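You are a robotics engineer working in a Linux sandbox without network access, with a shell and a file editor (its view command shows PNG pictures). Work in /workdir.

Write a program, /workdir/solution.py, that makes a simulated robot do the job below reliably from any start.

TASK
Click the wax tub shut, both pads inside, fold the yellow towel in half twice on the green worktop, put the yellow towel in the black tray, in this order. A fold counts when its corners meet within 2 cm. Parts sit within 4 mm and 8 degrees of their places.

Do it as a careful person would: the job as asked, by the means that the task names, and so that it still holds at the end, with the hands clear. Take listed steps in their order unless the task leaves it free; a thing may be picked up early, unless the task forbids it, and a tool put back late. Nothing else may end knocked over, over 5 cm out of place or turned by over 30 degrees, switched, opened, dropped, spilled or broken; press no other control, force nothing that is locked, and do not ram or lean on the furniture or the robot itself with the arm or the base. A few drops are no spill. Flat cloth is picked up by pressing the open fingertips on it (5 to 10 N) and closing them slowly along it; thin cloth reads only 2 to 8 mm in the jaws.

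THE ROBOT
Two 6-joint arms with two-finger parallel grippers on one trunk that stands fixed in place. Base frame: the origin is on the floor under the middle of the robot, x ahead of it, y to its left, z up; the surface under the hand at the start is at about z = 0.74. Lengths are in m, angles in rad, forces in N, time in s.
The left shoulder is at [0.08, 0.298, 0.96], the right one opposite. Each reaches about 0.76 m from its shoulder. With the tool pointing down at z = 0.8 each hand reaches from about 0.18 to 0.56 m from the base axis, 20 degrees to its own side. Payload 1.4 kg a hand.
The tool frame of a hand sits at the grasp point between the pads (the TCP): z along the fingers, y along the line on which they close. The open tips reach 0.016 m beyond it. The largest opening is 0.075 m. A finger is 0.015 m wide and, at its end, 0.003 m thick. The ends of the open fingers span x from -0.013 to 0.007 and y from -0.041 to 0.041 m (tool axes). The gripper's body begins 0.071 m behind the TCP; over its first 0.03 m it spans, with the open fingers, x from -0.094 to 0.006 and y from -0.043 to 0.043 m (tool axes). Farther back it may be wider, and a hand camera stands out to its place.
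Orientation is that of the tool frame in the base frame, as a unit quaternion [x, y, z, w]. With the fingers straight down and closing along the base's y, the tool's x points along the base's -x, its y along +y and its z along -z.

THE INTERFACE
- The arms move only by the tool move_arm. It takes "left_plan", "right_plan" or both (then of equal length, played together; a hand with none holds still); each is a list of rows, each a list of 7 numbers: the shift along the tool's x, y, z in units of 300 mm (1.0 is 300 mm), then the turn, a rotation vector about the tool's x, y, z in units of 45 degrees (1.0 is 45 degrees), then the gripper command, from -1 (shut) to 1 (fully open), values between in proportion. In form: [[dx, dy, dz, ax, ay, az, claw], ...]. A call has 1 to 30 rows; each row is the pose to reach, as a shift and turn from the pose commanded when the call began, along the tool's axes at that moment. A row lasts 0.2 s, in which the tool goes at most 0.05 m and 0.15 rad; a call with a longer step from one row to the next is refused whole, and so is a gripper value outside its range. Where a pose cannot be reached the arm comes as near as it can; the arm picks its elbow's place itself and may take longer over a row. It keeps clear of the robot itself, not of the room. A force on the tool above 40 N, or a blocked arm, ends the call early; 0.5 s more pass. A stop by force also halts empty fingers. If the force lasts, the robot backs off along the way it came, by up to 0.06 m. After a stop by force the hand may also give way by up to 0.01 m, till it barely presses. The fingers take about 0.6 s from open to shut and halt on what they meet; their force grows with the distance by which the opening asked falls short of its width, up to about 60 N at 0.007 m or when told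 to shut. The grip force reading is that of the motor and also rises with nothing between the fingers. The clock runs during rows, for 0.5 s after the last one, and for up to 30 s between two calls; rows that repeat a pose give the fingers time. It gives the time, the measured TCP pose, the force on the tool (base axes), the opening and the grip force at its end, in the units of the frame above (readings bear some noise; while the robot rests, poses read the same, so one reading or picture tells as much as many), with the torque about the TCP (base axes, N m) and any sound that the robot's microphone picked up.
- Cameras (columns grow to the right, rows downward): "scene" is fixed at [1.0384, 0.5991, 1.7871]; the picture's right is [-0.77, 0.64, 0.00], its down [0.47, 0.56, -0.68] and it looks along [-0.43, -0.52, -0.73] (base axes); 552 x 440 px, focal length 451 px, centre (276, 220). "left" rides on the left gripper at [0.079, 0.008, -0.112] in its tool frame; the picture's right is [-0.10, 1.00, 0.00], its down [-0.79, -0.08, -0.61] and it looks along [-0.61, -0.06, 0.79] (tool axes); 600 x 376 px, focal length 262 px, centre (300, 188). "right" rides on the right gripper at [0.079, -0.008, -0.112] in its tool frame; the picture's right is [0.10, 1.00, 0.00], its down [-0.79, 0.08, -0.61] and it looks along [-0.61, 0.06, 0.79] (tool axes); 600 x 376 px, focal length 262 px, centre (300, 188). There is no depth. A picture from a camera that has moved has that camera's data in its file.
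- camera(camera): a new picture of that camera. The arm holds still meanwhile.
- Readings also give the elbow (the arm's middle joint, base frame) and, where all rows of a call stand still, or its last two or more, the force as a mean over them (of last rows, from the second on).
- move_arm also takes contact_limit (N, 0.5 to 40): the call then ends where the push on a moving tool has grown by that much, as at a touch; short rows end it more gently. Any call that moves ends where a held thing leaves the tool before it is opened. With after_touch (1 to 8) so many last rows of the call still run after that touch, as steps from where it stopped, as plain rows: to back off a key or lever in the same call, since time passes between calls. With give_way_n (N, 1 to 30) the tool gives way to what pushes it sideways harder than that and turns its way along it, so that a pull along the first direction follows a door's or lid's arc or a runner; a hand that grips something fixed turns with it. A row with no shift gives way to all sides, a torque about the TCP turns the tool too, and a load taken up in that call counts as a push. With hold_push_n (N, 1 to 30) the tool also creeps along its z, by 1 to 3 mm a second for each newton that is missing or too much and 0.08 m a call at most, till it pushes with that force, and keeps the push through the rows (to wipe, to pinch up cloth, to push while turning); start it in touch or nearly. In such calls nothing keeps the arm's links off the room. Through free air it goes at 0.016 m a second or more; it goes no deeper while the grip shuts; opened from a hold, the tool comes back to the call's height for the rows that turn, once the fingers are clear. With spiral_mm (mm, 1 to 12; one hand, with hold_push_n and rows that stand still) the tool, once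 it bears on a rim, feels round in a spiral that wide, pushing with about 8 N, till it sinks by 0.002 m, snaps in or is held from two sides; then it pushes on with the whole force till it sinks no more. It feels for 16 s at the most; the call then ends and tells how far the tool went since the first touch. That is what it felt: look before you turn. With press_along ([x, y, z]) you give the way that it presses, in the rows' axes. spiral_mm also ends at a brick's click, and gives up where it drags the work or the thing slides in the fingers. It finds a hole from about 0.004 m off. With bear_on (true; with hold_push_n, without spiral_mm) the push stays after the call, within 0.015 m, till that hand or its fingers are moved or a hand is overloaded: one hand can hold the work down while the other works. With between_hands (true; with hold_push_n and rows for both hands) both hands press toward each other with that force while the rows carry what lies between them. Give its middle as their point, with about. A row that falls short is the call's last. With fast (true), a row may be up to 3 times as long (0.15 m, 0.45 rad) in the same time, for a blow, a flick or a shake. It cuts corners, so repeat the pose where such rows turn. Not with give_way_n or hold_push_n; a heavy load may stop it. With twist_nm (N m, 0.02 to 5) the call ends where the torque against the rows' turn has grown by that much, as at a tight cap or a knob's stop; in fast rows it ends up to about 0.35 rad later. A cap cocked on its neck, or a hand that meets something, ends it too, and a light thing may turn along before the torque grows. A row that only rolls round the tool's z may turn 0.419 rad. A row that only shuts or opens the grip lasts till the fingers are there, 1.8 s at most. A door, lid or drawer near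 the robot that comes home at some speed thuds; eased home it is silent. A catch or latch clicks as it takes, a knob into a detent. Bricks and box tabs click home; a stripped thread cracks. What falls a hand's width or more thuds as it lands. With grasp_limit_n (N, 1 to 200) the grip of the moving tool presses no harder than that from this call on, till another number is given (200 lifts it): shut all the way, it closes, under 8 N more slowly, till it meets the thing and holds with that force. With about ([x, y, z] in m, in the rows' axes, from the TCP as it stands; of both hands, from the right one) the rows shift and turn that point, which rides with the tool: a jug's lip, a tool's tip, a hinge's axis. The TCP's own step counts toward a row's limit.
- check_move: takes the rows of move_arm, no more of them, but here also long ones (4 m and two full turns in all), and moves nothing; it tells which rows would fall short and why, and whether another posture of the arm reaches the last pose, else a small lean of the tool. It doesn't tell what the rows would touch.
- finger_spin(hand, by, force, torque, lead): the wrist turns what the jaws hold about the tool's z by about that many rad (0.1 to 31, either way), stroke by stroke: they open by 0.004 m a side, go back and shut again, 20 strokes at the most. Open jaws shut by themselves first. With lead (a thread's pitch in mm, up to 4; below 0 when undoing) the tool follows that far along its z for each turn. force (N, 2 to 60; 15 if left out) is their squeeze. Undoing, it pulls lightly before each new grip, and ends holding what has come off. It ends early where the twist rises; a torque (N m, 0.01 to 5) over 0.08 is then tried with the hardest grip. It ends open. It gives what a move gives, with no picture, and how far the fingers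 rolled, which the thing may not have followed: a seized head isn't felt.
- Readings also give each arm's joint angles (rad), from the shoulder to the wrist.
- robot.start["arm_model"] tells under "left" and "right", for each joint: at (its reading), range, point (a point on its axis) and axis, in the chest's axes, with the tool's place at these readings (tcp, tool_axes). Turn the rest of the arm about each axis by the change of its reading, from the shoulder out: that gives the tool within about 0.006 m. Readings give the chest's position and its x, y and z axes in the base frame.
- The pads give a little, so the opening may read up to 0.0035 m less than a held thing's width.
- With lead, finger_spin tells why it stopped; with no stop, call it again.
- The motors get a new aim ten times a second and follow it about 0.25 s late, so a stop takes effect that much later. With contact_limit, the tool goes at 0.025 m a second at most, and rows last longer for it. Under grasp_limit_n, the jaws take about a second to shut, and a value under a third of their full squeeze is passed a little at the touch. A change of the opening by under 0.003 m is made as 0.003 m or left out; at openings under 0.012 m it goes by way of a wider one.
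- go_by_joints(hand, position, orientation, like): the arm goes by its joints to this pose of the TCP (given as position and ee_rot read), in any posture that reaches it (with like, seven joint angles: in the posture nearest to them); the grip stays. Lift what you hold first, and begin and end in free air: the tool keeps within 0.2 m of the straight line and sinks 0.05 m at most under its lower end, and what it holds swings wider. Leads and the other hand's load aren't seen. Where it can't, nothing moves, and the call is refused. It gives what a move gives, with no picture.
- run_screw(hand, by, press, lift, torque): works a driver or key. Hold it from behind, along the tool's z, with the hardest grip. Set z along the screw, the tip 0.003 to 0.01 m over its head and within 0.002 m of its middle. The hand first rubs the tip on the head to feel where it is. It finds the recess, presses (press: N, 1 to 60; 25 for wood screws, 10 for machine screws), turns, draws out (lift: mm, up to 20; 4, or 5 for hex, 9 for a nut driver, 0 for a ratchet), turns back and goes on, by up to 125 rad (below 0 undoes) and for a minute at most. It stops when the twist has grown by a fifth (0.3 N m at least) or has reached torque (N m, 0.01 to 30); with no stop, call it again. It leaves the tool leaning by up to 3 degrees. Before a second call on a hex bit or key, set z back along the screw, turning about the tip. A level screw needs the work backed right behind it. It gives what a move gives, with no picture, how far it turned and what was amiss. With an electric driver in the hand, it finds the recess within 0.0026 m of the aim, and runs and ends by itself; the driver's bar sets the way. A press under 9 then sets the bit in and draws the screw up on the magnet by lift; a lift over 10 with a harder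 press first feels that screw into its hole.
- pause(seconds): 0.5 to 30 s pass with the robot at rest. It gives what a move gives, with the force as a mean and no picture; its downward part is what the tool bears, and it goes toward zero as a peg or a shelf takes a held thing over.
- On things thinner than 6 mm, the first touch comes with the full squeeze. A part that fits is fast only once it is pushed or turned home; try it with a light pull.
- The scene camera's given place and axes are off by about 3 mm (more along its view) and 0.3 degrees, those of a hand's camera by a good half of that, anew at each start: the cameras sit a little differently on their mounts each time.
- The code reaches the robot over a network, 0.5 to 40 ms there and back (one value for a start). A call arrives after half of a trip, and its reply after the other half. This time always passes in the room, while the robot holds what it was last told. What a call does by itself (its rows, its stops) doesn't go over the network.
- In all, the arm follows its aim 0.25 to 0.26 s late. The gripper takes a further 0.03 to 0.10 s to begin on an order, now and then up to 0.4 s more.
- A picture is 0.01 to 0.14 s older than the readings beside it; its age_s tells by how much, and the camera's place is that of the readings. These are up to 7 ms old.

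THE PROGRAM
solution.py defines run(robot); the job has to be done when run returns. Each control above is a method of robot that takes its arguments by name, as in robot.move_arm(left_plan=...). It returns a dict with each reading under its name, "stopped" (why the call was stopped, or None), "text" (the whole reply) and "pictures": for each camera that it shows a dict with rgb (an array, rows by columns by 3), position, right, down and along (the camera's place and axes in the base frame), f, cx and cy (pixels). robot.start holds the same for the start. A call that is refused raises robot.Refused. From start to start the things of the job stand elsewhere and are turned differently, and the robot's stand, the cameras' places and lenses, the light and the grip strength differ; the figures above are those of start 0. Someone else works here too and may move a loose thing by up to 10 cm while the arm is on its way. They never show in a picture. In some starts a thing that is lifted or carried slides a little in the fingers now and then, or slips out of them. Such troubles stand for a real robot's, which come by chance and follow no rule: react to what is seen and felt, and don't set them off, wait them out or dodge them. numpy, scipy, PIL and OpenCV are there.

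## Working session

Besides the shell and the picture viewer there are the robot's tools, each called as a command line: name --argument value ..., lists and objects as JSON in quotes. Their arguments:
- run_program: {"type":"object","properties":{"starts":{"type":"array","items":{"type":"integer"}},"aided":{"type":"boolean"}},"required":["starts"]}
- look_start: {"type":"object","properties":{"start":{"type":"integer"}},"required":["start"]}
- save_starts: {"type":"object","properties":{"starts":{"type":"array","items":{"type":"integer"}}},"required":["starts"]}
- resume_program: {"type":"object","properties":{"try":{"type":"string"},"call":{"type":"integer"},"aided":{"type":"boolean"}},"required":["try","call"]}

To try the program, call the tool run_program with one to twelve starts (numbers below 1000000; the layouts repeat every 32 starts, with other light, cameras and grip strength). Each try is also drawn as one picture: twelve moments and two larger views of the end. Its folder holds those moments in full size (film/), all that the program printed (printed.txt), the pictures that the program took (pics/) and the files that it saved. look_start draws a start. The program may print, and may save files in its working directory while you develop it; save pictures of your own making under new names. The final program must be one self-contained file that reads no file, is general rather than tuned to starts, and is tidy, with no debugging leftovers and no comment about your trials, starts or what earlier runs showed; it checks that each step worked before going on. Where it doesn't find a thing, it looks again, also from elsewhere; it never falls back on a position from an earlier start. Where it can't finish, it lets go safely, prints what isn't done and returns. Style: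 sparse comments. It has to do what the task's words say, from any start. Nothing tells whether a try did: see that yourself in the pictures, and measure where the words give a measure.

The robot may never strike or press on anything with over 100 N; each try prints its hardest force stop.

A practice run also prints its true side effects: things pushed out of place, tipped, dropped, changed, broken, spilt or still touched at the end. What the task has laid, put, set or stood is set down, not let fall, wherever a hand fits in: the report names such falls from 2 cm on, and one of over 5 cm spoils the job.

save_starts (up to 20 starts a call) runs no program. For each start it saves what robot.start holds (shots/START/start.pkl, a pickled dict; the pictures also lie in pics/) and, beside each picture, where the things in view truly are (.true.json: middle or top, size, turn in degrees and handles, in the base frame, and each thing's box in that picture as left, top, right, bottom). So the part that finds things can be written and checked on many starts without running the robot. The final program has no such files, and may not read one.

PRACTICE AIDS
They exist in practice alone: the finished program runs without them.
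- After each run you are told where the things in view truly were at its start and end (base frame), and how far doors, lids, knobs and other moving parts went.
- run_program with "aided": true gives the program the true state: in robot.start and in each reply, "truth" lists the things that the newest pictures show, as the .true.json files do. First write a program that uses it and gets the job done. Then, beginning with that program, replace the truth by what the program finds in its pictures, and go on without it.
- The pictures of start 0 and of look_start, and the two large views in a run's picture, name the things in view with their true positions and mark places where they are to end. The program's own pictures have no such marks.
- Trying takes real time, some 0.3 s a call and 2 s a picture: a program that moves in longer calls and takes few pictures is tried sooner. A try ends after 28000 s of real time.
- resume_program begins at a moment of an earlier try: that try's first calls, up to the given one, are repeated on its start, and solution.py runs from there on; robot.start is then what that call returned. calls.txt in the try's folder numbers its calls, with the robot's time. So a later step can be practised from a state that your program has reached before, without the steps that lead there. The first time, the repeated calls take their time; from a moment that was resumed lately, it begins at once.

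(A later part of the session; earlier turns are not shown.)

View /workdir/dev/v.png

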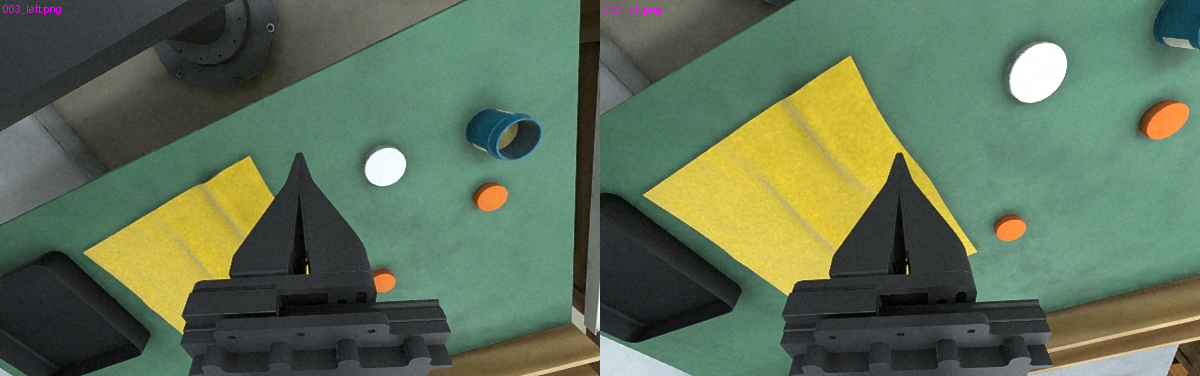

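```bash
cd /workdir && cat src/a_core.py
```

```text
"""Put two wax pads in their tub, click its lid shut, fold the towel twice and lay it in the tray."""
import cv2
import numpy as np
from scipy.optimize import least_squares
from scipy.spatial import cKDTree
from scipy.spatial.transform import Rotation

TABLE = 0.74
UP = np.array([0.0, 0.0, 1.0])
OPEN = 0.075
TIP = np.array([0.002, 0.0, 0.016])
JOINTS = [0, 1, 3, 4, 5, 6]
# Per joint: the lag that friction causes (rad) and the stiffness (N m / rad).
LAG = np.array([0.007, 0.024, 0.020, 0.013, 0.009, 0.009])
STIFF = np.array([80.0, 80.0, 80.0, 40.0, 10.0, 10.0])


class Trouble(Exception):
    pass


def rot(v):
    return Rotation.from_rotvec(v).as_matrix()


def rotvec(R):
    return Rotation.from_matrix(R).as_rotvec()


def norm(v):
    return float(np.linalg.norm(v))


def unit(v):
    return np.asarray(v, float) / max(norm(v), 1e-9)


def at(p, z):
    return np.array([p[0], p[1], z], float)


def heading(v):
    return float(np.arctan2(v[1], v[0]))


def way(angle):
    return np.array([np.cos(angle), np.sin(angle), 0.0])


def facing(yaw, tilt=0.0, toward=None):
    """Fingers down, the camera looking along yaw; the fingers lean by tilt toward a heading."""
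    lean = np.cross(way(yaw if toward is None else toward), UP)
    return rot(lean * tilt) @ rot(UP * yaw) @ np.diag([-1.0, 1.0, -1.0])


class Arm:
    def __init__(self, name, start):
        model = start["arm_model"][name]
        chest = np.array(start["chest position"])
        self.name = name
        self.zero = np.array(model["at"])[JOINTS]
        self.low, self.high = np.array(model["range"])[JOINTS].T
        self.points = np.array(model["point"])[JOINTS] + chest
        self.axes = np.array([unit(model["axis"][j]) for j in JOINTS])
        self.tcp = np.array(model["tcp"]) + chest
        self.frame = Rotation.from_matrix(np.array(model["tool_axes"]).T).as_matrix()
        self.base = at(self.points[0], 0)
        self.skew = np.eye(3)
        self.opening = OPEN
        self.update(start)
        self.sent = (self.p, self.read_R)
        self.goal = (self.p, self.R)

    def update(self, reply):
        self.p = np.array(reply[self.name + "_position"])
        self.read_R = Rotation.from_quat(reply[self.name + "_ee_rot"]).as_matrix()
        self.q = self.ik(self.p, self.read_R, np.array(reply[self.name + "_joint angles"])[JOINTS])[0]
        self.width = reply[self.name + "_grip_width"]
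        self.squeeze = reply[self.name + "_grip_force"]
        self.force = np.array(reply.get(self.name + "_mean force", reply[self.name + "_contact_force"]))

    @property
    def R(self):
        return self.read_R @ self.skew

    @property
    def tip(self):
        return self.p + self.R @ TIP

    def fk(self, q):
        R, t = np.eye(3), np.zeros(3)
        points, axes = np.zeros((6, 3)), np.zeros((6, 3))
        for i, turn in enumerate(rot(self.axes * (q - self.zero)[:, None])):
            points[i], axes[i] = R @ self.points[i] + t, R @ self.axes[i]
            t = t + R @ (self.points[i] - turn @ self.points[i])
            R = R @ turn
        p = R @ self.tcp + t
        return p, R @ self.frame, np.vstack([np.cross(axes, p - points).T, axes.T])

    def ik(self, p, R, q):
        weight = np.array([1, 1, 1, 0.3, 0.3, 0.3])
        for _ in range(50):
            now_p, now_R, J = self.fk(q)
            error = np.r_[p - now_p, rotvec(R @ now_R.T)] * weight
            if norm(error) < 2e-5:
                break
            J = J * weight[:, None]
            step = J.T @ np.linalg.solve(J @ J.T + 2e-5 * np.eye(6), error)
            q = np.clip(q + step * min(1, 0.3 / max(np.abs(step).max(), 1e-9)), self.low, self.high)
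        return q, norm(error)

    def solve(self, p, R, seed=None):
        return self.ik(p, R @ self.skew.T, self.q if seed is None else seed)

    def limits(self, margin):
        """Joint limits, with the elbow kept off its stretched-out pose."""
        return np.maximum(self.low, [-9, -9, 0.38, -9, -9, -9]) + margin, self.high - margin

    def reaches(self, p, R, margin=0.08):
        q, error = self.solve(p, R, np.array([self.q[0], 0.7, 1.4, 0.8, 1.57, 0.0]))
        low, high = self.limits(margin)
        return error < 3e-4 and bool(np.all(q > low) and np.all(q < high))

    def bearing(self, p):
        return heading(np.asarray(p)[:2] - self.base[:2])


class Rig:
    """Moves the soft arms; commands lead each joint by its friction lag."""

    def __init__(self, robot):
        self.robot = robot
        self.left, self.right = Arm("left", robot.start), Arm("right", robot.start)
        self.arms = (self.left, self.right)
        self.reply = robot.start
        self.heard = ""

    def take(self, reply):
        self.reply = reply
        self.heard += reply["text"].lower()
        for arm in self.arms:
            arm.update(reply)

    def play(self, plans, **options):
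        """plans: for each arm, rows of (joint angles, opening). Returns why it stopped early, if it did."""
        count = len(next(iter(plans.values())))
        rows = {arm: [] for arm in plans}
        last = {arm: (*arm.sent, arm.opening) for arm in plans}
        for i in range(count):
            now = {arm: (*arm.fk(np.clip(plan[i][0], *arm.limits(0.01)))[:2], plan[i][1]) for arm, plan in plans.items()}
            turns = {arm: rotvec(last[arm][1].T @ now[arm][1]) for arm in plans}
            parts = 1 + int(max(max(norm(now[a][0] - last[a][0]) / 0.048, norm(turns[a]) / 0.145) for a in plans))
            for arm in plans:
                (p0, R0, _), (p1, _, opening) = last[arm], now[arm]
                for t in np.arange(1, parts + 1) / parts:
                    rows[arm].append((p0 + (p1 - p0) * t, R0 @ rot(turns[arm] * t), opening))
            last = now
        for first in range(0, len(next(iter(rows.values()))), 30):
            chunk = {arm: rows[arm][first:first + 30] for arm in rows}
            call = {}
            for arm, poses in chunk.items():
                p0, R0 = arm.sent
                call[arm.name + "_plan"] = [
                    np.r_[R0.T @ (p - p0) / 0.3, rotvec(R0.T @ R) / (np.pi / 4), np.clip(2 * w / OPEN - 1, -1, 1)].tolist()
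                    for p, R, w in poses]
            self.take(self.robot.move_arm(**call, **options))
            short = "out of reach" in self.reply["text"]
            if self.reply["stopped"] or short:
                for arm, poses in chunk.items():
                    arm.sent, arm.goal = (arm.p, arm.read_R), (arm.p, arm.R)
                    arm.opening = poses[0][2]
                return self.reply["stopped"] or "out of reach"
            for arm, poses in chunk.items():
                arm.sent, arm.opening = poses[-1][:2], poses[-1][2]
        return None

    def move(self, paths, step=0.03, hold=1, opening=None, **options):
        """paths: for each arm, the same number of (position, orientation) waypoints."""
        poses = {arm: [] for arm in paths}
        last = {arm: (arm.p, arm.R) for arm in paths}
        for i in range(len(next(iter(paths.values())))):
            turns = {arm: rotvec(last[arm][1].T @ paths[arm][i][1]) for arm in paths}
            parts = 1 + int(max(max(norm(paths[a][i][0] - last[a][0]) / step, norm(turns[a]) / min(0.13, 6 * step))
                                for a in paths))
            for arm in paths:
                p0, R0 = last[arm]
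                for t in np.arange(1, parts + 1) / parts:
                    poses[arm].append((p0 + (paths[arm][i][0] - p0) * t, R0 @ rot(turns[arm] * t)))
                last[arm] = paths[arm][i]
        plans = {}
        for arm in paths:
            q, reached, plan = arm.q, arm.q, []
            width = arm.opening if opening is None else opening
            for p, R in poses[arm]:
                q = arm.solve(p, R, q)[0]
                lead = np.clip((q - reached) / 0.003, -1, 1)
                reached = np.where(np.abs(lead) == 1, q, reached)
                plan.append((q + LAG * lead, width))
            plans[arm] = plan + plan[-1:] * hold
            arm.goal = last[arm]
        return self.play(plans, **options)

    def settle(self, goals, tolerance=0.001, tries=6):
        """Creeps up on poses joint by joint, pushing harder on a joint that sticks."""
        gain = {arm: np.full(6, 0.75) for arm in goals}
        before = {}
        for _ in range(tries):
            if all(norm(arm.p - p) < tolerance and norm(rotvec(arm.R.T @ R)) < 0.03 for arm, (p, R) in goals.items()):
                break
            plans = {}
            for arm, (p, R) in goals.items():
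                J = arm.fk(arm.q)[2]
                weighted = np.vstack([J[:3], 0.04 * J[3:]])
                error = np.r_[p - arm.p, 0.04 * rotvec(R @ arm.R.T)]
                step = np.linalg.solve(weighted.T @ weighted + 0.02 ** 2 * np.eye(6), weighted.T @ error)
                lever = np.linalg.norm(weighted, axis=0)
                step[np.abs(step) * lever < 0.4 * tolerance] = 0
                if arm in before:
                    was_q, was_step = before[arm]
                    stuck = (step * was_step > 0) & (np.abs(arm.q - was_q) < 0.6 * np.abs(was_step))
                    gain[arm] = np.where(stuck, gain[arm] + 0.2, np.where(step * was_step < 0, gain[arm] - 0.1, gain[arm]))
                before[arm] = (arm.q, step)
                plans[arm] = [(arm.q + step + LAG * gain[arm] * np.sign(step), arm.opening)] * 2
            if self.play(plans):
                break
        for arm in goals:
            arm.goal = goals[arm]

    def bearing_on(self, arm, force):
        """Joint commands that make the tool push with this force where it stands."""
        torque = arm.fk(arm.q)[2][:3].T @ force
        return arm.q + torque / STIFF + LAG * np.clip(torque / (STIFF * LAG), -1, 1)

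    def grip(self, arms, opening, rows=3, **options):
        return self.play({arm: [(arm.q, w) for w in np.linspace(arm.opening, opening, rows + 1)[1:]] + [(arm.q, opening)]
                          for arm in arms}, **options)

    def look(self, arm=None):
        name = arm.name if arm else "scene"
        return View(self.robot.camera(camera=name)["pictures"][name], arm)
```

```bash
cd /workdir && cat src/b_vision.py && cat dev/dbg.py && cat dev/c0.py && cat dev/e5.py
```

```text
def chroma(rgb):
    f = np.log(np.maximum(rgb, 0) + 8.0)
    return np.stack([f[..., 0] - f[..., 1], f[..., 2] - f[..., 1], f[..., 1]], -1)


def is_colour(kind, tone):
    """tone: log red/green, log blue/green and log brightness, each less that of the worktop."""
    r, b, light = tone[..., 0], tone[..., 1], tone[..., 2]
    if kind == "green":
        return (np.abs(r) < 0.16) & (np.abs(b) < 0.14)
    if kind == "pad":
        return (r > 0.64) & (b < 0.05)
    if kind == "towel":
        return (r > 0.22) & (r < 0.64) & (b < -0.15) & (light > -0.7)
    if kind == "lid":
        return (r > 0.14) & (r < 0.5) & (b > 0.03) & (b < 0.35) & (light > -0.25)
    if kind == "tub":
        return (b - r > 0.42) & (b > 0.15)
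    return (r > 0.1) & (b > 0.06) & (light < -0.7)


class View:
    def __init__(self, picture, arm=None):
        self.rgb = picture["rgb"].astype(np.float32)
        self.f, self.centre = picture["f"], np.array([picture["cx"], picture["cy"]]) - 0.5
        self.p = np.array(picture["position"], float)
        self.R = Rotation.from_matrix(np.c_[picture["right"], picture["down"], picture["along"]]).as_matrix()
        if arm:
            self.hand_p, self.hand_R = arm.p, arm.R
            fix = arm.R @ arm.read_R.T
            self.p, self.R = arm.p + fix @ (self.p - arm.p), fix @ self.R
        tone = chroma(cv2.GaussianBlur(self.rgb, (0, 0), 0.8))
        greenish = tone[(tone[..., 0] < -0.08) & (tone[..., 1] < -0.05) & (tone[..., 2] > 3.9)]
        self.green = np.median(greenish, 0) if len(greenish) > 300 else np.array([-0.3, -0.2, 4.8])
        self.tone = tone - self.green

    def pixel(self, points):
        d = (np.asarray(points) - self.p) @ self.R
        return self.centre + self.f * d[..., :2] / np.maximum(d[..., 2:], 1e-3)

    def ray(self, pixels):
        d = (np.asarray(pixels, float) - self.centre) / self.f
        return np.concatenate([d, np.ones_like(d[..., :1])], -1) @ self.R.T

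    def place(self, pixels, z):
        d = self.ray(pixels)
        return self.p + d * (z - self.p[2]) / np.minimum(d[..., 2:], -1e-3)

    def mask(self, kind):
        return is_colour(kind, self.tone).astype(np.uint8)

    def towel_mask(self):
        """Yellow patches within the arms' range; wood is redder and darker."""
        mask = cv2.morphologyEx(self.mask("towel"), cv2.MORPH_OPEN, np.ones((3, 3), np.uint8))
        count, labels, stats, middles = cv2.connectedComponentsWithStats(mask)
        keep = np.zeros(count, np.uint8)
        for i in range(1, count):
            if stats[i, cv2.CC_STAT_AREA] > 200:
                x, y, _ = self.place(middles[i], TABLE)
                r, b, light = np.median(self.tone[labels == i], 0)
                keep[i] = 0.1 < x < 0.8 and abs(y) < 0.65 and b < -0.27 and light > -0.25 and r < 0.58
        return keep[labels]

    def edges(self, pixels, normals, reach, accept):
        """The strongest colour step along each normal whose two sides pass accept(inner, outer)."""
        t = np.arange(-reach - 3, reach + 3.01, 0.5)
        side = np.c_[-normals[:, 1], normals[:, 0]]
        profile = 0
        for k in (-1, 0, 1):
            uv = (pixels[:, None] + t[None, :, None] * normals[:, None] + k * side[:, None]).astype(np.float32)
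            profile = profile + cv2.remap(self.rgb, uv[..., 0], uv[..., 1], cv2.INTER_LINEAR,
                                          borderMode=cv2.BORDER_REPLICATE) / 3
        m = np.arange(6, len(t) - 6)
        inner = (profile[:, m - 3] + profile[:, m - 4] + profile[:, m - 5]) / 3
        outer = (profile[:, m + 3] + profile[:, m + 4] + profile[:, m + 5]) / 3
        size = np.linalg.norm(outer - inner, axis=2) + 1e-6
        change = (outer - inner) / size[..., None]
        strength = ((profile[:, m + 1] - profile[:, m - 1]) * change).sum(2)
        strength *= accept(chroma(inner) - self.green, chroma(outer) - self.green)
        i, k = np.arange(len(pixels)), strength.argmax(1)
        around = profile[i[:, None], m[k][:, None] + np.arange(-4, 5)] - inner[i, k][:, None]
        share = np.clip((around * change[i, k][:, None]).sum(2) / size[i, k][:, None], 0, 1)
        found = pixels + (t[m[k]] + 0.5 * (4.5 - share.sum(1)))[:, None] * normals
        inside = np.all((found > 3) & (found < np.array(self.rgb.shape[1::-1]) - 4), axis=1)
        return found, (strength[i, k] > 2) & inside

    def towel_border(self, z=TABLE + 0.003):
        """Places where the towel meets the worktop, their pixels and their outward normals."""
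        lines = [c[:, 0] for c in cv2.findContours(self.towel_mask(), cv2.RETR_EXTERNAL, cv2.CHAIN_APPROX_NONE)[0]]
        if not lines:
            return np.zeros((0, 3)), np.zeros((0, 2)), np.zeros((0, 3))
        pixels = np.vstack(lines).astype(float)
        along = np.vstack([np.roll(c, -3, 0) - np.roll(c, 3, 0) for c in lines]).astype(float)
        normals = np.c_[-along[:, 1], along[:, 0]] / np.maximum(np.linalg.norm(along, axis=1), 1e-6)[:, None]
        found, good = self.edges(pixels, normals, 2, lambda a, b: is_colour("towel", a) & is_colour("green", b))
        found, normals = found[good], normals[good]
        places = self.place(found, z)
        out = np.cross(self.place(found + np.c_[-normals[:, 1], normals[:, 0]], z) - places, UP)
        out *= np.sign((out * (self.place(found + normals, z) - places)).sum(1))[:, None]
        return places, found, out / np.maximum(np.linalg.norm(out, axis=1), 1e-9)[:, None]


def calibrate(arm, views, outline, outward):
    """Finds the hand's true orientation by matching its pictures of the towel to the scene camera's outline."""
    tree = cKDTree(outline[:, :2])
    seen = [view.towel_border() for view in views]

    def places(x, view, pixels):
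        fix = view.hand_R @ rot(x[:3]) @ view.hand_R.T
        p, d = view.hand_p + fix @ (view.p - view.hand_p) + x[3:], view.ray(pixels) @ fix.T
        return p + d * (outline[0, 2] - p[2]) / np.minimum(d[:, 2:], -1e-3)

    pixels = [s[1][np.linalg.norm(s[0] - outline.mean(0), axis=1) < 0.4][::3] for s in seen]
    if sum(map(len, pixels)) < 60:
        return False
    x = np.zeros(6)
    prior = np.array([0.06, 0.06, 0.06, 0.012, 0.012, 0.005])
    for scale in (0.02, 0.02, 0.01, 0.01, 0.005, 0.003, 0.002, 0.002):
        near = tree.query(np.vstack([places(x, v, px) for v, px in zip(views, pixels)])[:, :2])[1]

        def misfit(x):
            now = np.vstack([places(x, v, px) for v, px in zip(views, pixels)])
            return np.r_[((now - outline[near]) * outward[near]).sum(1) / scale, 2 * x / prior]

        fit = least_squares(misfit, x, loss="cauchy", x_scale=prior)
        x = fit.x
    if np.median(np.abs(fit.fun[:-6])) > 1.5:
        return False
    arm.skew, arm.shift = arm.skew @ rot(x[:3]), x[3:]
    return True


def fit_line(points, normal, scale):
    """Robust line n . p = d through points, starting from a normal."""
    d = np.median(points @ normal)
    for width in (4, 3, 2, 1, 1):
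        weight = 1 / (1 + ((points @ normal - d) / (scale * width)) ** 2) ** 2
        middle = np.average(points, 0, weight)
        spread = ((points - middle) * weight[:, None]).T @ (points - middle)
        best = np.linalg.eigh(spread[:2, :2])[1][:, 0]
        normal = at(best * np.sign(best @ normal[:2]), 0)
        d = middle @ normal
    return normal, d


def find_corner(border, guess, normals, span=0.07, slack=0.025):
    """The corner near guess whose two edges face along normals; also the edges' true normals."""
    places, _, out = border
    for _ in range(2):
        lines = []
        for n, other in (normals, normals[::-1]):
            offset = places - guess
            near = (out @ n > 0.85) & (np.abs(offset @ n) < slack) & (offset @ other < slack) & (offset @ other > -span)
            if near.sum() < 6 or np.ptp(places[near] @ other) < 0.012:
                return None
            lines.append(fit_line(places[near], n, 0.001))
        normals = [line[0] for line in lines]
        if abs(normals[0] @ normals[1]) > 0.5:
            return None
        guess = at(np.linalg.solve(np.array(normals)[:, :2], [line[1] for line in lines]), places[0, 2])
        slack = 0.008
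    return guess, normals


def towel_corners(view, z=TABLE + 0.003):
    """Near left, near right, far right and far left corner."""
    border = view.towel_border(z)
    places = border[0]
    places = places[(places[:, 0] > 0.1) & (places[:, 0] < 1.0) & (np.abs(places[:, 1]) < 0.7)]
    if len(places) < 60:
        return None
    middle, size, angle = cv2.minAreaRect((places[:, :2] * 1000).astype(np.float32))
    box = np.c_[cv2.boxPoints((middle, size, angle)) / 1000, np.full(4, z)]
    yaw = (np.radians(angle) + np.pi / 4) % (np.pi / 2) - np.pi / 4
    ahead, left = way(yaw), way(yaw + np.pi / 2)
    corners = []
    for a, b in ((-ahead, left), (-ahead, -left), (ahead, -left), (ahead, left)):
        guess = box[np.argmax(box @ (a + b))]
        found = find_corner(border, guess, [a, b], span=0.12)
        corners.append(found[0] if found else guess)
    return np.array(corners)


import pickle, time
np.set_printoptions(precision=4, suppress=True, linewidth=200)
LOG = []
VERBOSE = [True]
def mm(v): return np.round(np.asarray(v) * 1000, 1)
_take, _look = Rig.take, Rig.look
def take(self, reply):
    _take(self, reply)
    LOG.append(('move', {k: v for k, v in reply.items() if k != 'pictures'}))
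    if reply['stopped']: print('STOP', reply['stopped'])
    extra = [l for l in reply['text'].split('\n') if not l.startswith(('left_', 'right_', 'clock', 'chest', 'left joints', 'right joints', 'stopped'))]
    if extra: print('TEXT', reply['clock'], extra)
_play = Rig.play
def play(self, plans, **o):
    q0 = {a.name: a.q for a in plans}
    r = _play(self, plans, **o)
    LOG.append(('play', {a.name: dict(q0=q0[a.name], cmd=np.array([x[0] for x in p]), q=a.q, force=a.force) for a, p in plans.items()}, r))
    return r
Rig.play = play
def look(self, arm=None):
    name = arm.name if arm else 'scene'
    r = self.robot.camera(camera=name)
    self.truth = r.get('truth')
    v = View(r['pictures'][name], arm)
    LOG.append(('pic', name, r['pictures'][name], None if arm is None else dict(p=arm.p, read_R=arm.read_R, R=arm.R, width=arm.width), r.get('truth'), self.reply['clock']))
    return v
Rig.take, Rig.look = take, look
def truth(rig, name):
    T = rig.reply.get('truth') or []
    return [t for t in T if t['name'] == name]
def show(rig, tag='', arms=None):
    s = '%6.1f %s' % (rig.reply['clock'], tag)
    for a in arms or rig.arms:
        s += ' | %s tip %s err %s F %s w %.1f g %.0f' % (a.name[0], mm(a.tip), mm(a.p - a.goal[0]), a.force.round(1), a.width * 1000, a.squeeze)
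    print(s)
def tw(rig, tag=''):
    t = truth(rig, 'yellow towel')
    if t:
        C = np.array(t[0]['own_corners']); print('   TOWEL', tag, (C * 1000).round().astype(int).tolist(), t[0]['top_z'], t[0]['lies_open']); return C
def save():
    pickle.dump(LOG, open('log.pkl', 'wb'))


def survey(rig):
    scene = rig.look(); C = towel_corners(scene); b = scene.towel_border(); mid = C.mean(0)
    views = {a: [] for a in rig.arms}
    for k, (dx, z, tilt) in enumerate(((-0.12, 0.98, -0.15), (-0.16, 0.93, 0.0))):
        goals = {}
        for a, side in ((rig.left, 1), (rig.right, -1)):
            p = at(mid + [dx, side * 0.17, 0], z); R = facing(-side * 0.35, tilt)
            while not a.reaches(p, R): p = p + 0.02 * unit(at(a.base - p, 0))
            goals[a] = [(p, R)]
        rig.move(goals, step=0.04, hold=2, opening=0.0)
        for a in rig.arms: views[a].append(rig.look(a))
    for a in rig.arms:
        ok = calibrate(a, views[a], b[0], b[2]); print(a.name, ok, np.degrees(rotvec(a.skew)), mm(a.shift))
    return C

def tool_at(tip, R): return (tip - R @ TIP, R)

def press(rig, arms, force, opening=None, rows=3):
    return rig.play({a: [(rig.bearing_on(a, -force * UP), a.opening if opening is None else opening)] * rows for a in arms})

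def shots(rig, tag, scene=True):
    show(rig, tag)
    for a in rig.arms: rig.look(a)
    if scene: rig.look()
    return tw(rig)
def run(robot):
    rig = Rig(robot); rng = np.random.default_rng(int(abs(robot.start['left_position'][0])*1e4))
    rig.look(); C = np.array([t for t in robot.start['truth'] if 'towel' in t['name']][0]['own_corners']); mid = C.mean(0)
    for k in range(22):
        goals = {}
        for a, s in ((rig.left, 1), (rig.right, -1)):
            while True:
                p = np.array([rng.uniform(0.25, 0.58), s * rng.uniform(0.14, 0.34) + mid[1] * 0.5, rng.uniform(0.85, 0.93)])
                yaw = heading(mid - p) + rng.uniform(-.4, .4) if k % 2 else -s * rng.uniform(-0.2, 1.7)
                R = facing(yaw, rng.uniform(-0.15, 0.4), a.bearing(p))
                if a.reaches(p, R): break
            goals[a] = [(p, R)]
        rig.move(goals, step=0.035, hold=2, opening=0.0)
        for a in rig.arms: rig.look(a)
        for j in range(2):
            d = rng.normal(size=3) * 0.004
            rig.move({a: [(a.goal[0] + d, a.goal[1])] for a in rig.arms}, hold=1)
    save()
```

```bash
cd /workdir && cat dev/a6.py; cat dev/vis0.py; ls runs runs/007_start2; python3 -c "
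import pickle
L=pickle.load(open('runs/007_start2/log.pkl','rb'))
print(len(L))
for e in L[:8]:
    print(e[0], e[1] if e[0]!='move' else e[1]['text'][:1500])
print([e for e in L if e[0]=='pic'][3][4])
"
```

```text
import pickle,sys,json; sys.path.insert(0,'dev')
from vis0 import *
from base0 import Kin,JI
np.set_printoptions(precision=2,suppress=True,linewidth=220)
KN={'wax tub':'tub','wax pad':'pad','tub lid':'lid'}
for s,init in ((2,[-1.4,3.6,-1.9]),(23,[-2,-4.4,.7])):
    L=pickle.load(open(f'runs/004_start{s}/log.pkl','rb')); st=pickle.load(open(f'shots/{s}/start.pkl','rb'))
    K=Kin(st['arm_model']['left'],np.array([0,0,.96]))
    T=json.load(open(f'shots/{s}/pics/000_scene.true.json'))['things']
    objs=[(KN[t['name']],np.r_[t['centre'][:2],0.74]) for t in T if t['name'] in KN]
    V=[]
    for i,l in enumerate(L):
        if l[0]!='pic' or (20<i<66 and i not in (29,53)): continue
        v=View(l[1]['pictures']['left']); m=L[i-1][1]; p=np.array(m['left_position']); A=Rot.from_quat(m['left_ee_rot']).as_matrix()
        q=K.ik(p,A,np.array(m['left_joint angles'])[JI])[0]
        v.tp,v.tA,v.q=p,A,q; v.p0,v.A0=K.fk(q); V.append(v)
        W=A@rv(np.radians(init))@A.T; v.cam=(p+W@(v.p-p),W@v.R)
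    # x: dq6, campos3, camrot3, base3, shape: pad r, lid r, tub r, flange r, flange z, pp2
    def cam(v,x):
        p,A=K.fk(v.q+x[:6]); W=A@v.A0.T
        return p+W@(v.p-v.p0)+A@x[6:9]+x[12:15], W@v.R@rv(x[9:12])
    x=np.zeros(21+8)
    for it,reach in enumerate((10,6,3,2,2)):
        D=[]
        for v in V:
            cm=v.cam if it==0 else cam(v,x)
            for j,(k,f) in enumerate(objs):
                if (f-v.p)@v.R[:,2]<0.08: continue
                c,n=outline(v,SHAPE[k],f,UP,cm)
                def mod(c,k,x):
                    c=c.copy(); fl=c[:,0]>0.028
                    if k=='tub': c[fl,0]+=x[18]; c[fl,1]+=x[19]; c[~fl,0]+=x[17]
                    else: c[:,0]+=x[15 if k=='pad' else 16]
                    return c
                P=solid(mod(c,k,x),f,UP,cm[0]); e,g=edges(v,k,v.px(P,cm),n,reach)
                if g.sum()>10: D.append((v,k,f,c[g],e[g],n[g],j))
        def parts(x):
            cs={id(v):cam(v,x) for v in V}
            return [((v.px(solid(mod(c,k,x),f+np.r_[x[21+2*j:23+2*j],0],UP,cs[id(v)][0]),cs[id(v)])-e)*n).sum(1)+x[20] for v,k,f,c,e,n,j in D]
        sig=np.r_[[.1]*6,[.001]*3,[.002]*3,[float(sys.argv[1])]*3,[.002]*5,1,[.0001]*8]
        res=lambda x:np.r_[np.concatenate(parts(x)),x/sig]
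        x=least_squares(res,x,loss='soft_l1',f_scale=reach/8,x_scale=sig).x
    print(s,'dq',np.degrees(x[:6]),'cam',x[6:9]*1000,np.degrees(x[9:12]),'base',x[12:15]*1000,'shape',x[15:20]*1000,x[20],x[21:]*1000,'med',np.median(np.abs(res(x))))
    R=parts(x)
    print(np.array([np.median(np.abs(np.concatenate([r for r,d in zip(R,D) if d[0] is v]))) for v in V]))
    print({k:np.median(np.abs(np.concatenate([r for r,d in zip(R,D) if d[1]==k]))) for k in SHAPE})
    if s==23:
        ims=[]
        for v in V[-5:-1]:
            im=cv2.resize(v.rgb.astype(np.uint8),None,fx=3,fy=3,interpolation=cv2.INTER_CUBIC)
            for vv,k,f,c,e,n,j in D:
                if vv is v:
                    for u in e: cv2.circle(im,tuple(((u+.5)*3-.5).round().astype(int)),1,(255,0,0),-1)
                    cm=cam(v,x)
                    for u in v.px(solid(mod(c,k,x),f,UP,cm[0]),cm): cv2.circle(im,tuple(((u+.5)*3-.5).round().astype(int)),1,(255,255,0),-1)
            ims.append(im[:600,660:1110])
        cv2.imwrite('dev/v.png',np.hstack(ims)[...,::-1])
import numpy as np, cv2
from scipy.ndimage import map_coordinates
from scipy.optimize import least_squares
from scipy.spatial.transform import Rotation as Rot
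def rv(v): return Rot.from_rotvec(v).as_matrix()
def lg(R): return Rot.from_matrix(R).as_rotvec()
UP=np.array([0,0,1.0])
SHAPE={'pad':[(0.023,0.0,0.016)],'lid':[(0.030,0.0,0.015)],'tub':[(0.027,0.0,0.064),(0.029,0.049,0.051)]}
def chroma(rgb):
    f=np.log(np.maximum(rgb,0)+8.0)
    return np.stack([f[...,0]-f[...,1],f[...,2]-f[...,1],f[...,1]],-1)
def is_colour(kind,F):
    u,v,w=F[...,0],F[...,1],F[...,2]
    if kind=='green': return (np.abs(u)<0.15)&(np.abs(v)<0.13)
    if kind=='pad': return (u>0.62)&(v<0.05)
    if kind=='towel': return (u>0.25)&(u<0.62)&(v<-0.2)&(w>-0.6)
    if kind=='lid': return (u>0.14)&(u<0.5)&(v>0.03)&(v<0.35)&(w>-0.25)
    if kind=='tub': return (v-u>0.42)&(v>0.15)
    if kind=='tray': return (u>0.1)&(v>0.06)&(w<-0.7)
class View:
    def __init__(s,pic):
        s.rgb=pic['rgb'].astype(np.float32); s.f=pic['f']; s.c=np.array([pic['cx'],pic['cy']])-0.5
        s.p=np.array(pic['position'],float); s.R=Rot.from_matrix(np.c_[pic['right'],pic['down'],pic['along']]).as_matrix()
        F=chroma(cv2.GaussianBlur(s.rgb,(0,0),1.0))
        g=F[(F[...,0]<-0.08)&(F[...,1]<-0.05)&(F[...,2]>3.9)]
        s.green=np.median(g,0); s.F=F-s.green
    def px(s,P,cam=None):
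        p,R=cam or (s.p,s.R); d=(np.asarray(P)-p)@R
        return s.c+s.f*d[...,:2]/d[...,2:]
    def sample(s,uv):
        return cv2.remap(s.rgb,uv[...,0].astype(np.float32),uv[...,1].astype(np.float32),cv2.INTER_LINEAR,borderMode=cv2.BORDER_REPLICATE)
def outline(view,shape,foot,axis,cam=None,n=72):
    """points of the silhouette in the solid's own terms: (r, z, angle from the camera's side)"""
    p=(cam or (view.p,view.R))[0]
    e1=p-foot; e1=e1-axis*(e1@axis); dist=np.linalg.norm(e1)
    a=np.linspace(-np.pi,np.pi,n,endpoint=False); parts=[]
    for r,z0,z1 in shape:
        c=[np.c_[r+0*a,z+0*a,a] for z in (z0,z1)]
        if dist>r*1.02:
            t=np.arccos(r/dist); z=np.linspace(z0,z1,int((z1-z0)/0.002)+2)[1:-1]
            c+=[np.c_[r+0*z,z,sg*t+0*z] for sg in (-1,1)]
        parts.append(np.vstack(c))
    uv=[view.px(solid(c,foot,axis,p),cam) for c in parts]
    hulls=[cv2.convexHull(u.astype(np.float32)) for u in uv]
    out=[];nr=[]
    for i,(c,u) in enumerate(zip(parts,uv)):
        H=hulls[i][:,0].astype(float); E=np.roll(H,-1,0)-H; N=np.c_[E[:,1],-E[:,0]]/np.maximum(np.linalg.norm(E,axis=1),1e-9)[:,None]
        N*=np.sign(((H-H.mean(0))*N).sum(1))[:,None]
        D=u@N.T-(H*N).sum(1); keep=D.max(1)>-0.05
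        W=np.exp((D-D.max(1,keepdims=True))/0.02)@N
        for j,o in enumerate(hulls):
            if j!=i: keep&=np.array([cv2.pointPolygonTest(o,tuple(x),True)<-0.5 for x in u])
        out.append(c[keep]); nr.append((W/np.linalg.norm(W,axis=1)[:,None])[keep])
    return np.vstack(out),np.vstack(nr)
def solid(c,foot,axis,p):
    e1=p-foot; e1=e1-axis*(e1@axis); e1/=np.linalg.norm(e1); e2=np.cross(axis,e1)
    return foot+c[:,1:2]*axis+c[:,:1]*(np.cos(c[:,2:])*e1+np.sin(c[:,2:])*e2)
def edges(view,kind,uv,nr,reach):
    t=np.arange(-reach-3,reach+3.01,0.5)
    tg=np.c_[-nr[:,1],nr[:,0]]
    P=sum(view.sample(uv[:,None]+t[None,:,None]*nr[:,None]+k*tg[:,None]) for k in (-1,0,1))/3
    m=np.arange(6,len(t)-6)
    ci=(P[:,m-3]+P[:,m-4]+P[:,m-5])/3; co=(P[:,m+3]+P[:,m+4]+P[:,m+5])/3
    Fi,Fo=chroma(ci)-view.green,chroma(co)-view.green
    ok=is_colour(kind,Fi)&is_colour('green',Fo)
    if kind=='tub': ok|=is_colour('lid',Fi)&is_colour('green',Fo)
    d=co-ci; L=np.linalg.norm(d,axis=2)+1e-6; d/=L[...,None]
    g=((P[:,m+1]-P[:,m-1])*d).sum(2)*ok
    k=g.argmax(1); i=np.arange(len(uv)); good=g[i,k]>2
    s=((P[i[:,None],m[k][:,None]+np.arange(-4,5)]-ci[i,k][:,None])*d[i,k][:,None]).sum(2)/L[i,k][:,None]
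    off=t[m[k]]+0.5*(4.5-np.clip(s,0,1).sum(1))
    e=uv+off[:,None]*nr; h,w=view.rgb.shape[:2]
    good&=(e[:,0]>3)&(e[:,0]<w-4)&(e[:,1]>3)&(e[:,1]<h-4)
    return e,good
runs:
003_start0
004_start2
004_start23
005_start2
006_start2
007_start2
007_start30
007_start9

runs/007_start2:
calls.txt
film
film.png
log.pkl
pics
printed.txt
solution.py
177
pic scene
move clock: 2.4
left_position: [0.333, 0.1899, 0.8848]
left_ee_rot: [0.397, 0.909, 0.003, 0.129]
left_contact_force: [3.0, -0.8, 0.9]
left_mean force: [3.08, -1.05, 0.13]
left_ft_torque: [-0.01, 0.06, 0.04]
left_grip_width: 0.0
left_grip_force: 38.6
left_joint angles: [0.447, 0.072, 0.0, 2.131, 0.682, 1.585, -0.379]
left_elbow: [0.0951, 0.283, 1.2231]
right_position: [0.2952, -0.1856, 0.9107]
right_ee_rot: [0.078, 0.981, 0.089, 0.153]
right_contact_force: [1.8, 1.1, 0.3]
right_mean force: [1.89, 1.47, 0.77]
right_ft_torque: [-0.05, 0.01, -0.03]
right_grip_width: 0.0
right_grip_force: 37.8
right_joint angles: [0.347, -0.187, 0.0, 2.283, 0.693, 1.534, 0.513]
right_elbow: [0.033, -0.3101, 1.219]
left joints allow a turn about the tool's z of: [1.745, -2.618]
right joints allow a turn about the tool's z of: [1.571, -2.793]
chest position: [-0.0001, 0.0001, 0.9599]
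chest axes: [[1.0, 0.0, 0.0], [0.0, 1.0, 0.0], [0.0, 0.0, 1.0]]
play {'left': {'q0': array([-0.03159115,  0.24620622,  1.58694492,  1.30233246,  1.57056243,
       -0.05171729]), 'cmd': array([[ 0.04244427,  0.17691334,  1.70476266,  1.19874602,  1.57029435,
        -0.10817985],
       [ 0.11081496,  0.13813577,  1.7945724 ,  1.10980074,  1.57342656,
        -0.15443511],
       [ 0.18012696,  0.10587574,  1.87733147,  1.0216759 ,  1.58028987,
        -0.20001204],
       [ 0.24991065,  0.08030186,  1.9536728 ,  0.93371176,  1.58463926,
        -0.24551183],
       [ 0.31963303,  0.06168067,  2.02401258,  0.84536286,  1.58811277,
        -0.29158519],
       [ 0.38871474,  0.05032992,  2.08860418,  0.75618513,  1.59221407,
        -0.33890481],
       [ 0.45655265,  0.04657859,  2.14757066,  0.6658391 ,  1.59664706,
        -0.3881335 ],
       [ 0.45655265,  0.04657859,  2.14757066,  0.6658391 ,  1.59664706,
        -0.3881335 ],
       [ 0.45655265,  0.04657859,  2.14757066,  0.6658391 ,  1.59664706,
        -0.3881335 ]]), 'q': array([ 0.44713373,  0.07145158,  2.12947461,  0.68225481,  1.58577561,
       -0.37848708]), 'force': array([ 3.08, -1.05,  0.13])}, 'right': {'q0': array([0.77759383, 0.30341641, 1.51463606, 1.31932604, 1.57212747,
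       0.76365278]), 'cmd': array([[ 0.72575278,  0.19389123,  1.67067469,  1.20719117,  1.59104434,
         0.73348636],
       [ 0.67642357,  0.11434205,  1.79499091,  1.11312737,  1.59727846,
         0.70756191],
       [ 0.62202459,  0.04000136,  1.90986705,  1.02273694,  1.59536993,
         0.67665329],
       [ 0.5619648 , -0.02929904,  2.01667078,  0.93506982,  1.58114829,
         0.64062208],
       [ 0.49568073, -0.0932606 ,  2.11621304,  0.8494263 ,  1.567686  ,
         0.59946058],
       [ 0.42270341, -0.15114718,  2.20890919,  0.76525455,  1.5506926 ,
         0.55334721],
       [ 0.34275414, -0.20178532,  2.29486967,  0.68207132,  1.52567691,
         0.50270211],
       [ 0.34275414, -0.20178532,  2.29486967,  0.68207132,  1.52567691,
         0.50270211],
       [ 0.34275414, -0.20178532,  2.29486967,  0.68207132,  1.52567691,
         0.50270211]]), 'q': array([ 0.3473632 , -0.18697978,  2.28219298,  0.69213806,  1.53593475,
        0.51235033]), 'force': array([1.89, 1.47, 0.77])}}
pic left
pic right
move clock: 3.4
left_position: [0.3339, 0.1883, 0.8826]
left_ee_rot: [0.398, 0.908, 0.003, 0.13]
left_contact_force: [-0.7, 1.4, 1.3]
left_ft_torque: [0.01, 0.02, -0.06]
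left_grip_width: 0.0
left_grip_force: 38.5
left_joint angles: [0.45, 0.079, 0.0, 2.133, 0.67, 1.587, -0.377]
left_elbow: [0.0969, 0.282, 1.2229]
right_position: [0.2933, -0.1875, 0.9055]
right_ee_rot: [0.077, 0.983, 0.086, 0.144]
right_contact_force: [0.5, 0.6, 1.3]
right_ft_torque: [0.01, 0.02, -0.03]
right_grip_width: 0.0
right_grip_force: 38.7
right_joint angles: [0.344, -0.173, 0.0, 2.288, 0.691, 1.534, 0.506]
right_elbow: [0.0361, -0.3089, 1.2199]
left joints allow a turn about the tool's z of: [1.745, -2.618]
right joints allow a turn about the tool's z of: [1.571, -2.793]
chest position: [-0.0001, 0.0001, 0.9599]
chest axes: [[1.0, 0.0, 0.0], [0.0, 1.0, 0.0], [0.0, 0.0, 1.0]]
play {'left': {'q0': array([ 0.44713373,  0.07145158,  2.12947461,  0.68225481,  1.58577561,
       -0.37848708]), 'cmd': array([[ 0.4645413 ,  0.09143346,  2.1389985 ,  0.65973849,  1.59873504,
        -0.36242133],
       [ 0.4645413 ,  0.09143346,  2.1389985 ,  0.65973849,  1.59873504,
        -0.36242133]]), 'q': array([ 0.45095849,  0.07840673,  2.1316086 ,  0.67108745,  1.58649269,
       -0.37742873]), 'force': array([-0.7,  1.4,  1.3])}, 'right': {'q0': array([ 0.3473632 , -0.18697978,  2.28219298,  0.69213806,  1.53593475,
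        0.51235033]), 'cmd': array([[ 0.33537818, -0.15814005,  2.30075422,  0.68038975,  1.5231251 ,
         0.49577941],
       [ 0.33537818, -0.15814005,  2.30075422,  0.68038975,  1.5231251 ,
         0.49577941]]), 'q': array([ 0.34132119, -0.17241231,  2.28859612,  0.69066495,  1.531555  ,
        0.50435465]), 'force': array([0.5, 0.6, 1.3])}}
move clock: 4.5
left_position: [0.3279, 0.1869, 0.8773]
left_ee_rot: [0.396, 0.909, 0.005, 0.129]
left_contact_force: [3.4, -1.8, 1.0]
left_ft_torque: [0.02, 0.08, -0.04]
left_grip_width: 0.0
left_grip_force: 38.6
left_joint angles: [0.466, 0.073, 0.0, 2.161, 0.651, 1.595, -0.36]
left_elbow: [0.095, 0.2823, 1.2231]
right_position: [0.2899, -0.1879, 0.9042]
right_ee_rot: [0.075, 0.982, 0.088, 0.151]
right_contact_force: [2.3, 0.5, 0.9]
right_ft_torque: [-0.01, 0.03, 0.0]
right_grip_width: 0.0
right_grip_force: 38.6
right_joint angles: [0.347, -0.197, 0.0, 2.318, 0.672, 1.534, 0.506]
right_elbow: [0.0302, -0.3111, 1.2192]
left joints allow a turn about the tool's z of: [1.745, -2.618]
right joints allow a turn about the tool's z of: [1.571, -2.793]
chest position: [-0.0001, 0.0001, 0.9599]
chest axes: [[1.0, 0.0, 0.0], [0.0, 1.0, 0.0], [0.0, 0.0, 1.0]]
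[{'name': 'wax tub', 'centre': [0.426, 0.425, 0.772], 'size': [0.059, 0.058, 0.064], 'yaw': 135.0, 'tilt': 0, 'foot_top_z': [0.74, 0.804]}, {'name': 'wax pad', 'centre': [0.539, 0.415, 0.748], 'size': [0.046, 0.046, 0.016], 'yaw': 43.0, 'tilt': 0, 'foot_top_z': [0.74, 0.756]}, {'name': 'wax pad', 'centre': [0.638, 0.208, 0.748], 'size': [0.046, 0.046, 0.016], 'yaw': -52.0, 'tilt': 0, 'foot_top_z': [0.74, 0.756]}, {'name': 'tub lid', 'centre': [0.418, 0.275, 0.747], 'size': [0.06, 0.06, 0.015], 'yaw': 55.0, 'tilt': 0, 'foot_top_z': [0.74, 0.755]}, {'name': 'yellow towel', 'centre': [0.516, -0.048, 0.744], 'corners': [[0.712, -0.206, 0.745], [0.673, 0.147, 0.744], [0.322, 0.102, 0.744], [0.357, -0.24, 0.743]], 'top_z': 0.757, 'own_corners': [[0.322, 0.102, 0.744], [0.357, -0.24, 0.743], [0.712, -0.206, 0.745], [0.673, 0.147, 0.744]], 'lies_open': 0.98}, {'name': 'green worktop', 'top': [0.602, -0.05, 0.74], 'size': [1.18, 0.67], 'yaw': -90.0}, {'name': 'black tray', 'top': [0.46, -0.4, 0.744], 'size': [0.248, 0.248], 'yaw': -90.0}, {'name': 'black tray', 'centre': [0.46, -0.4, 0.76], 'size': [0.26, 0.26, 0.04], 'yaw': -90.0, 'tilt': 0, 'foot_top_z': [0.74, 0.78]}]
```

```bash
cd /workdir && python3 dev/sheet.py 007_start2 left 5 0.5 2>&1 | tail -3; cat dev/sheet.py
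```

```text
23 (1500, 940)
import sys,glob
from PIL import Image, ImageDraw
run,cam,cols,scale=sys.argv[1],sys.argv[2],int(sys.argv[3]),float(sys.argv[4])
fs=sorted(glob.glob(f'/workdir/runs/{run}/pics/*_{cam}.png'),key=lambda f:int(f.split('/')[-1].split('_')[0]))
sel=sys.argv[5] if len(sys.argv)>5 else ':'
fs=eval(f'fs[{sel}]') if ':' in sel else [fs[i] for i in eval('['+sel+']')]
box=eval(sys.argv[6]) if len(sys.argv)>6 else None
ims=[Image.open(f) for f in fs]
if box: ims=[i.crop(box) for i in ims]
w,h=int(ims[0].width*scale),int(ims[0].height*scale)
im=Image.new('RGB',(w*cols,h*((len(ims)+cols-1)//cols)))
for k,(i,f) in enumerate(zip(ims,fs)):
    i=i.resize((w,h),Image.BICUBIC); ImageDraw.Draw(i).text((3,3),f.split('/')[-1],fill=(255,0,255)); im.paste(i,((k%cols)*w,(k//cols)*h))
im.save('/workdir/dev/v.png'); print(len(fs),im.size)
```

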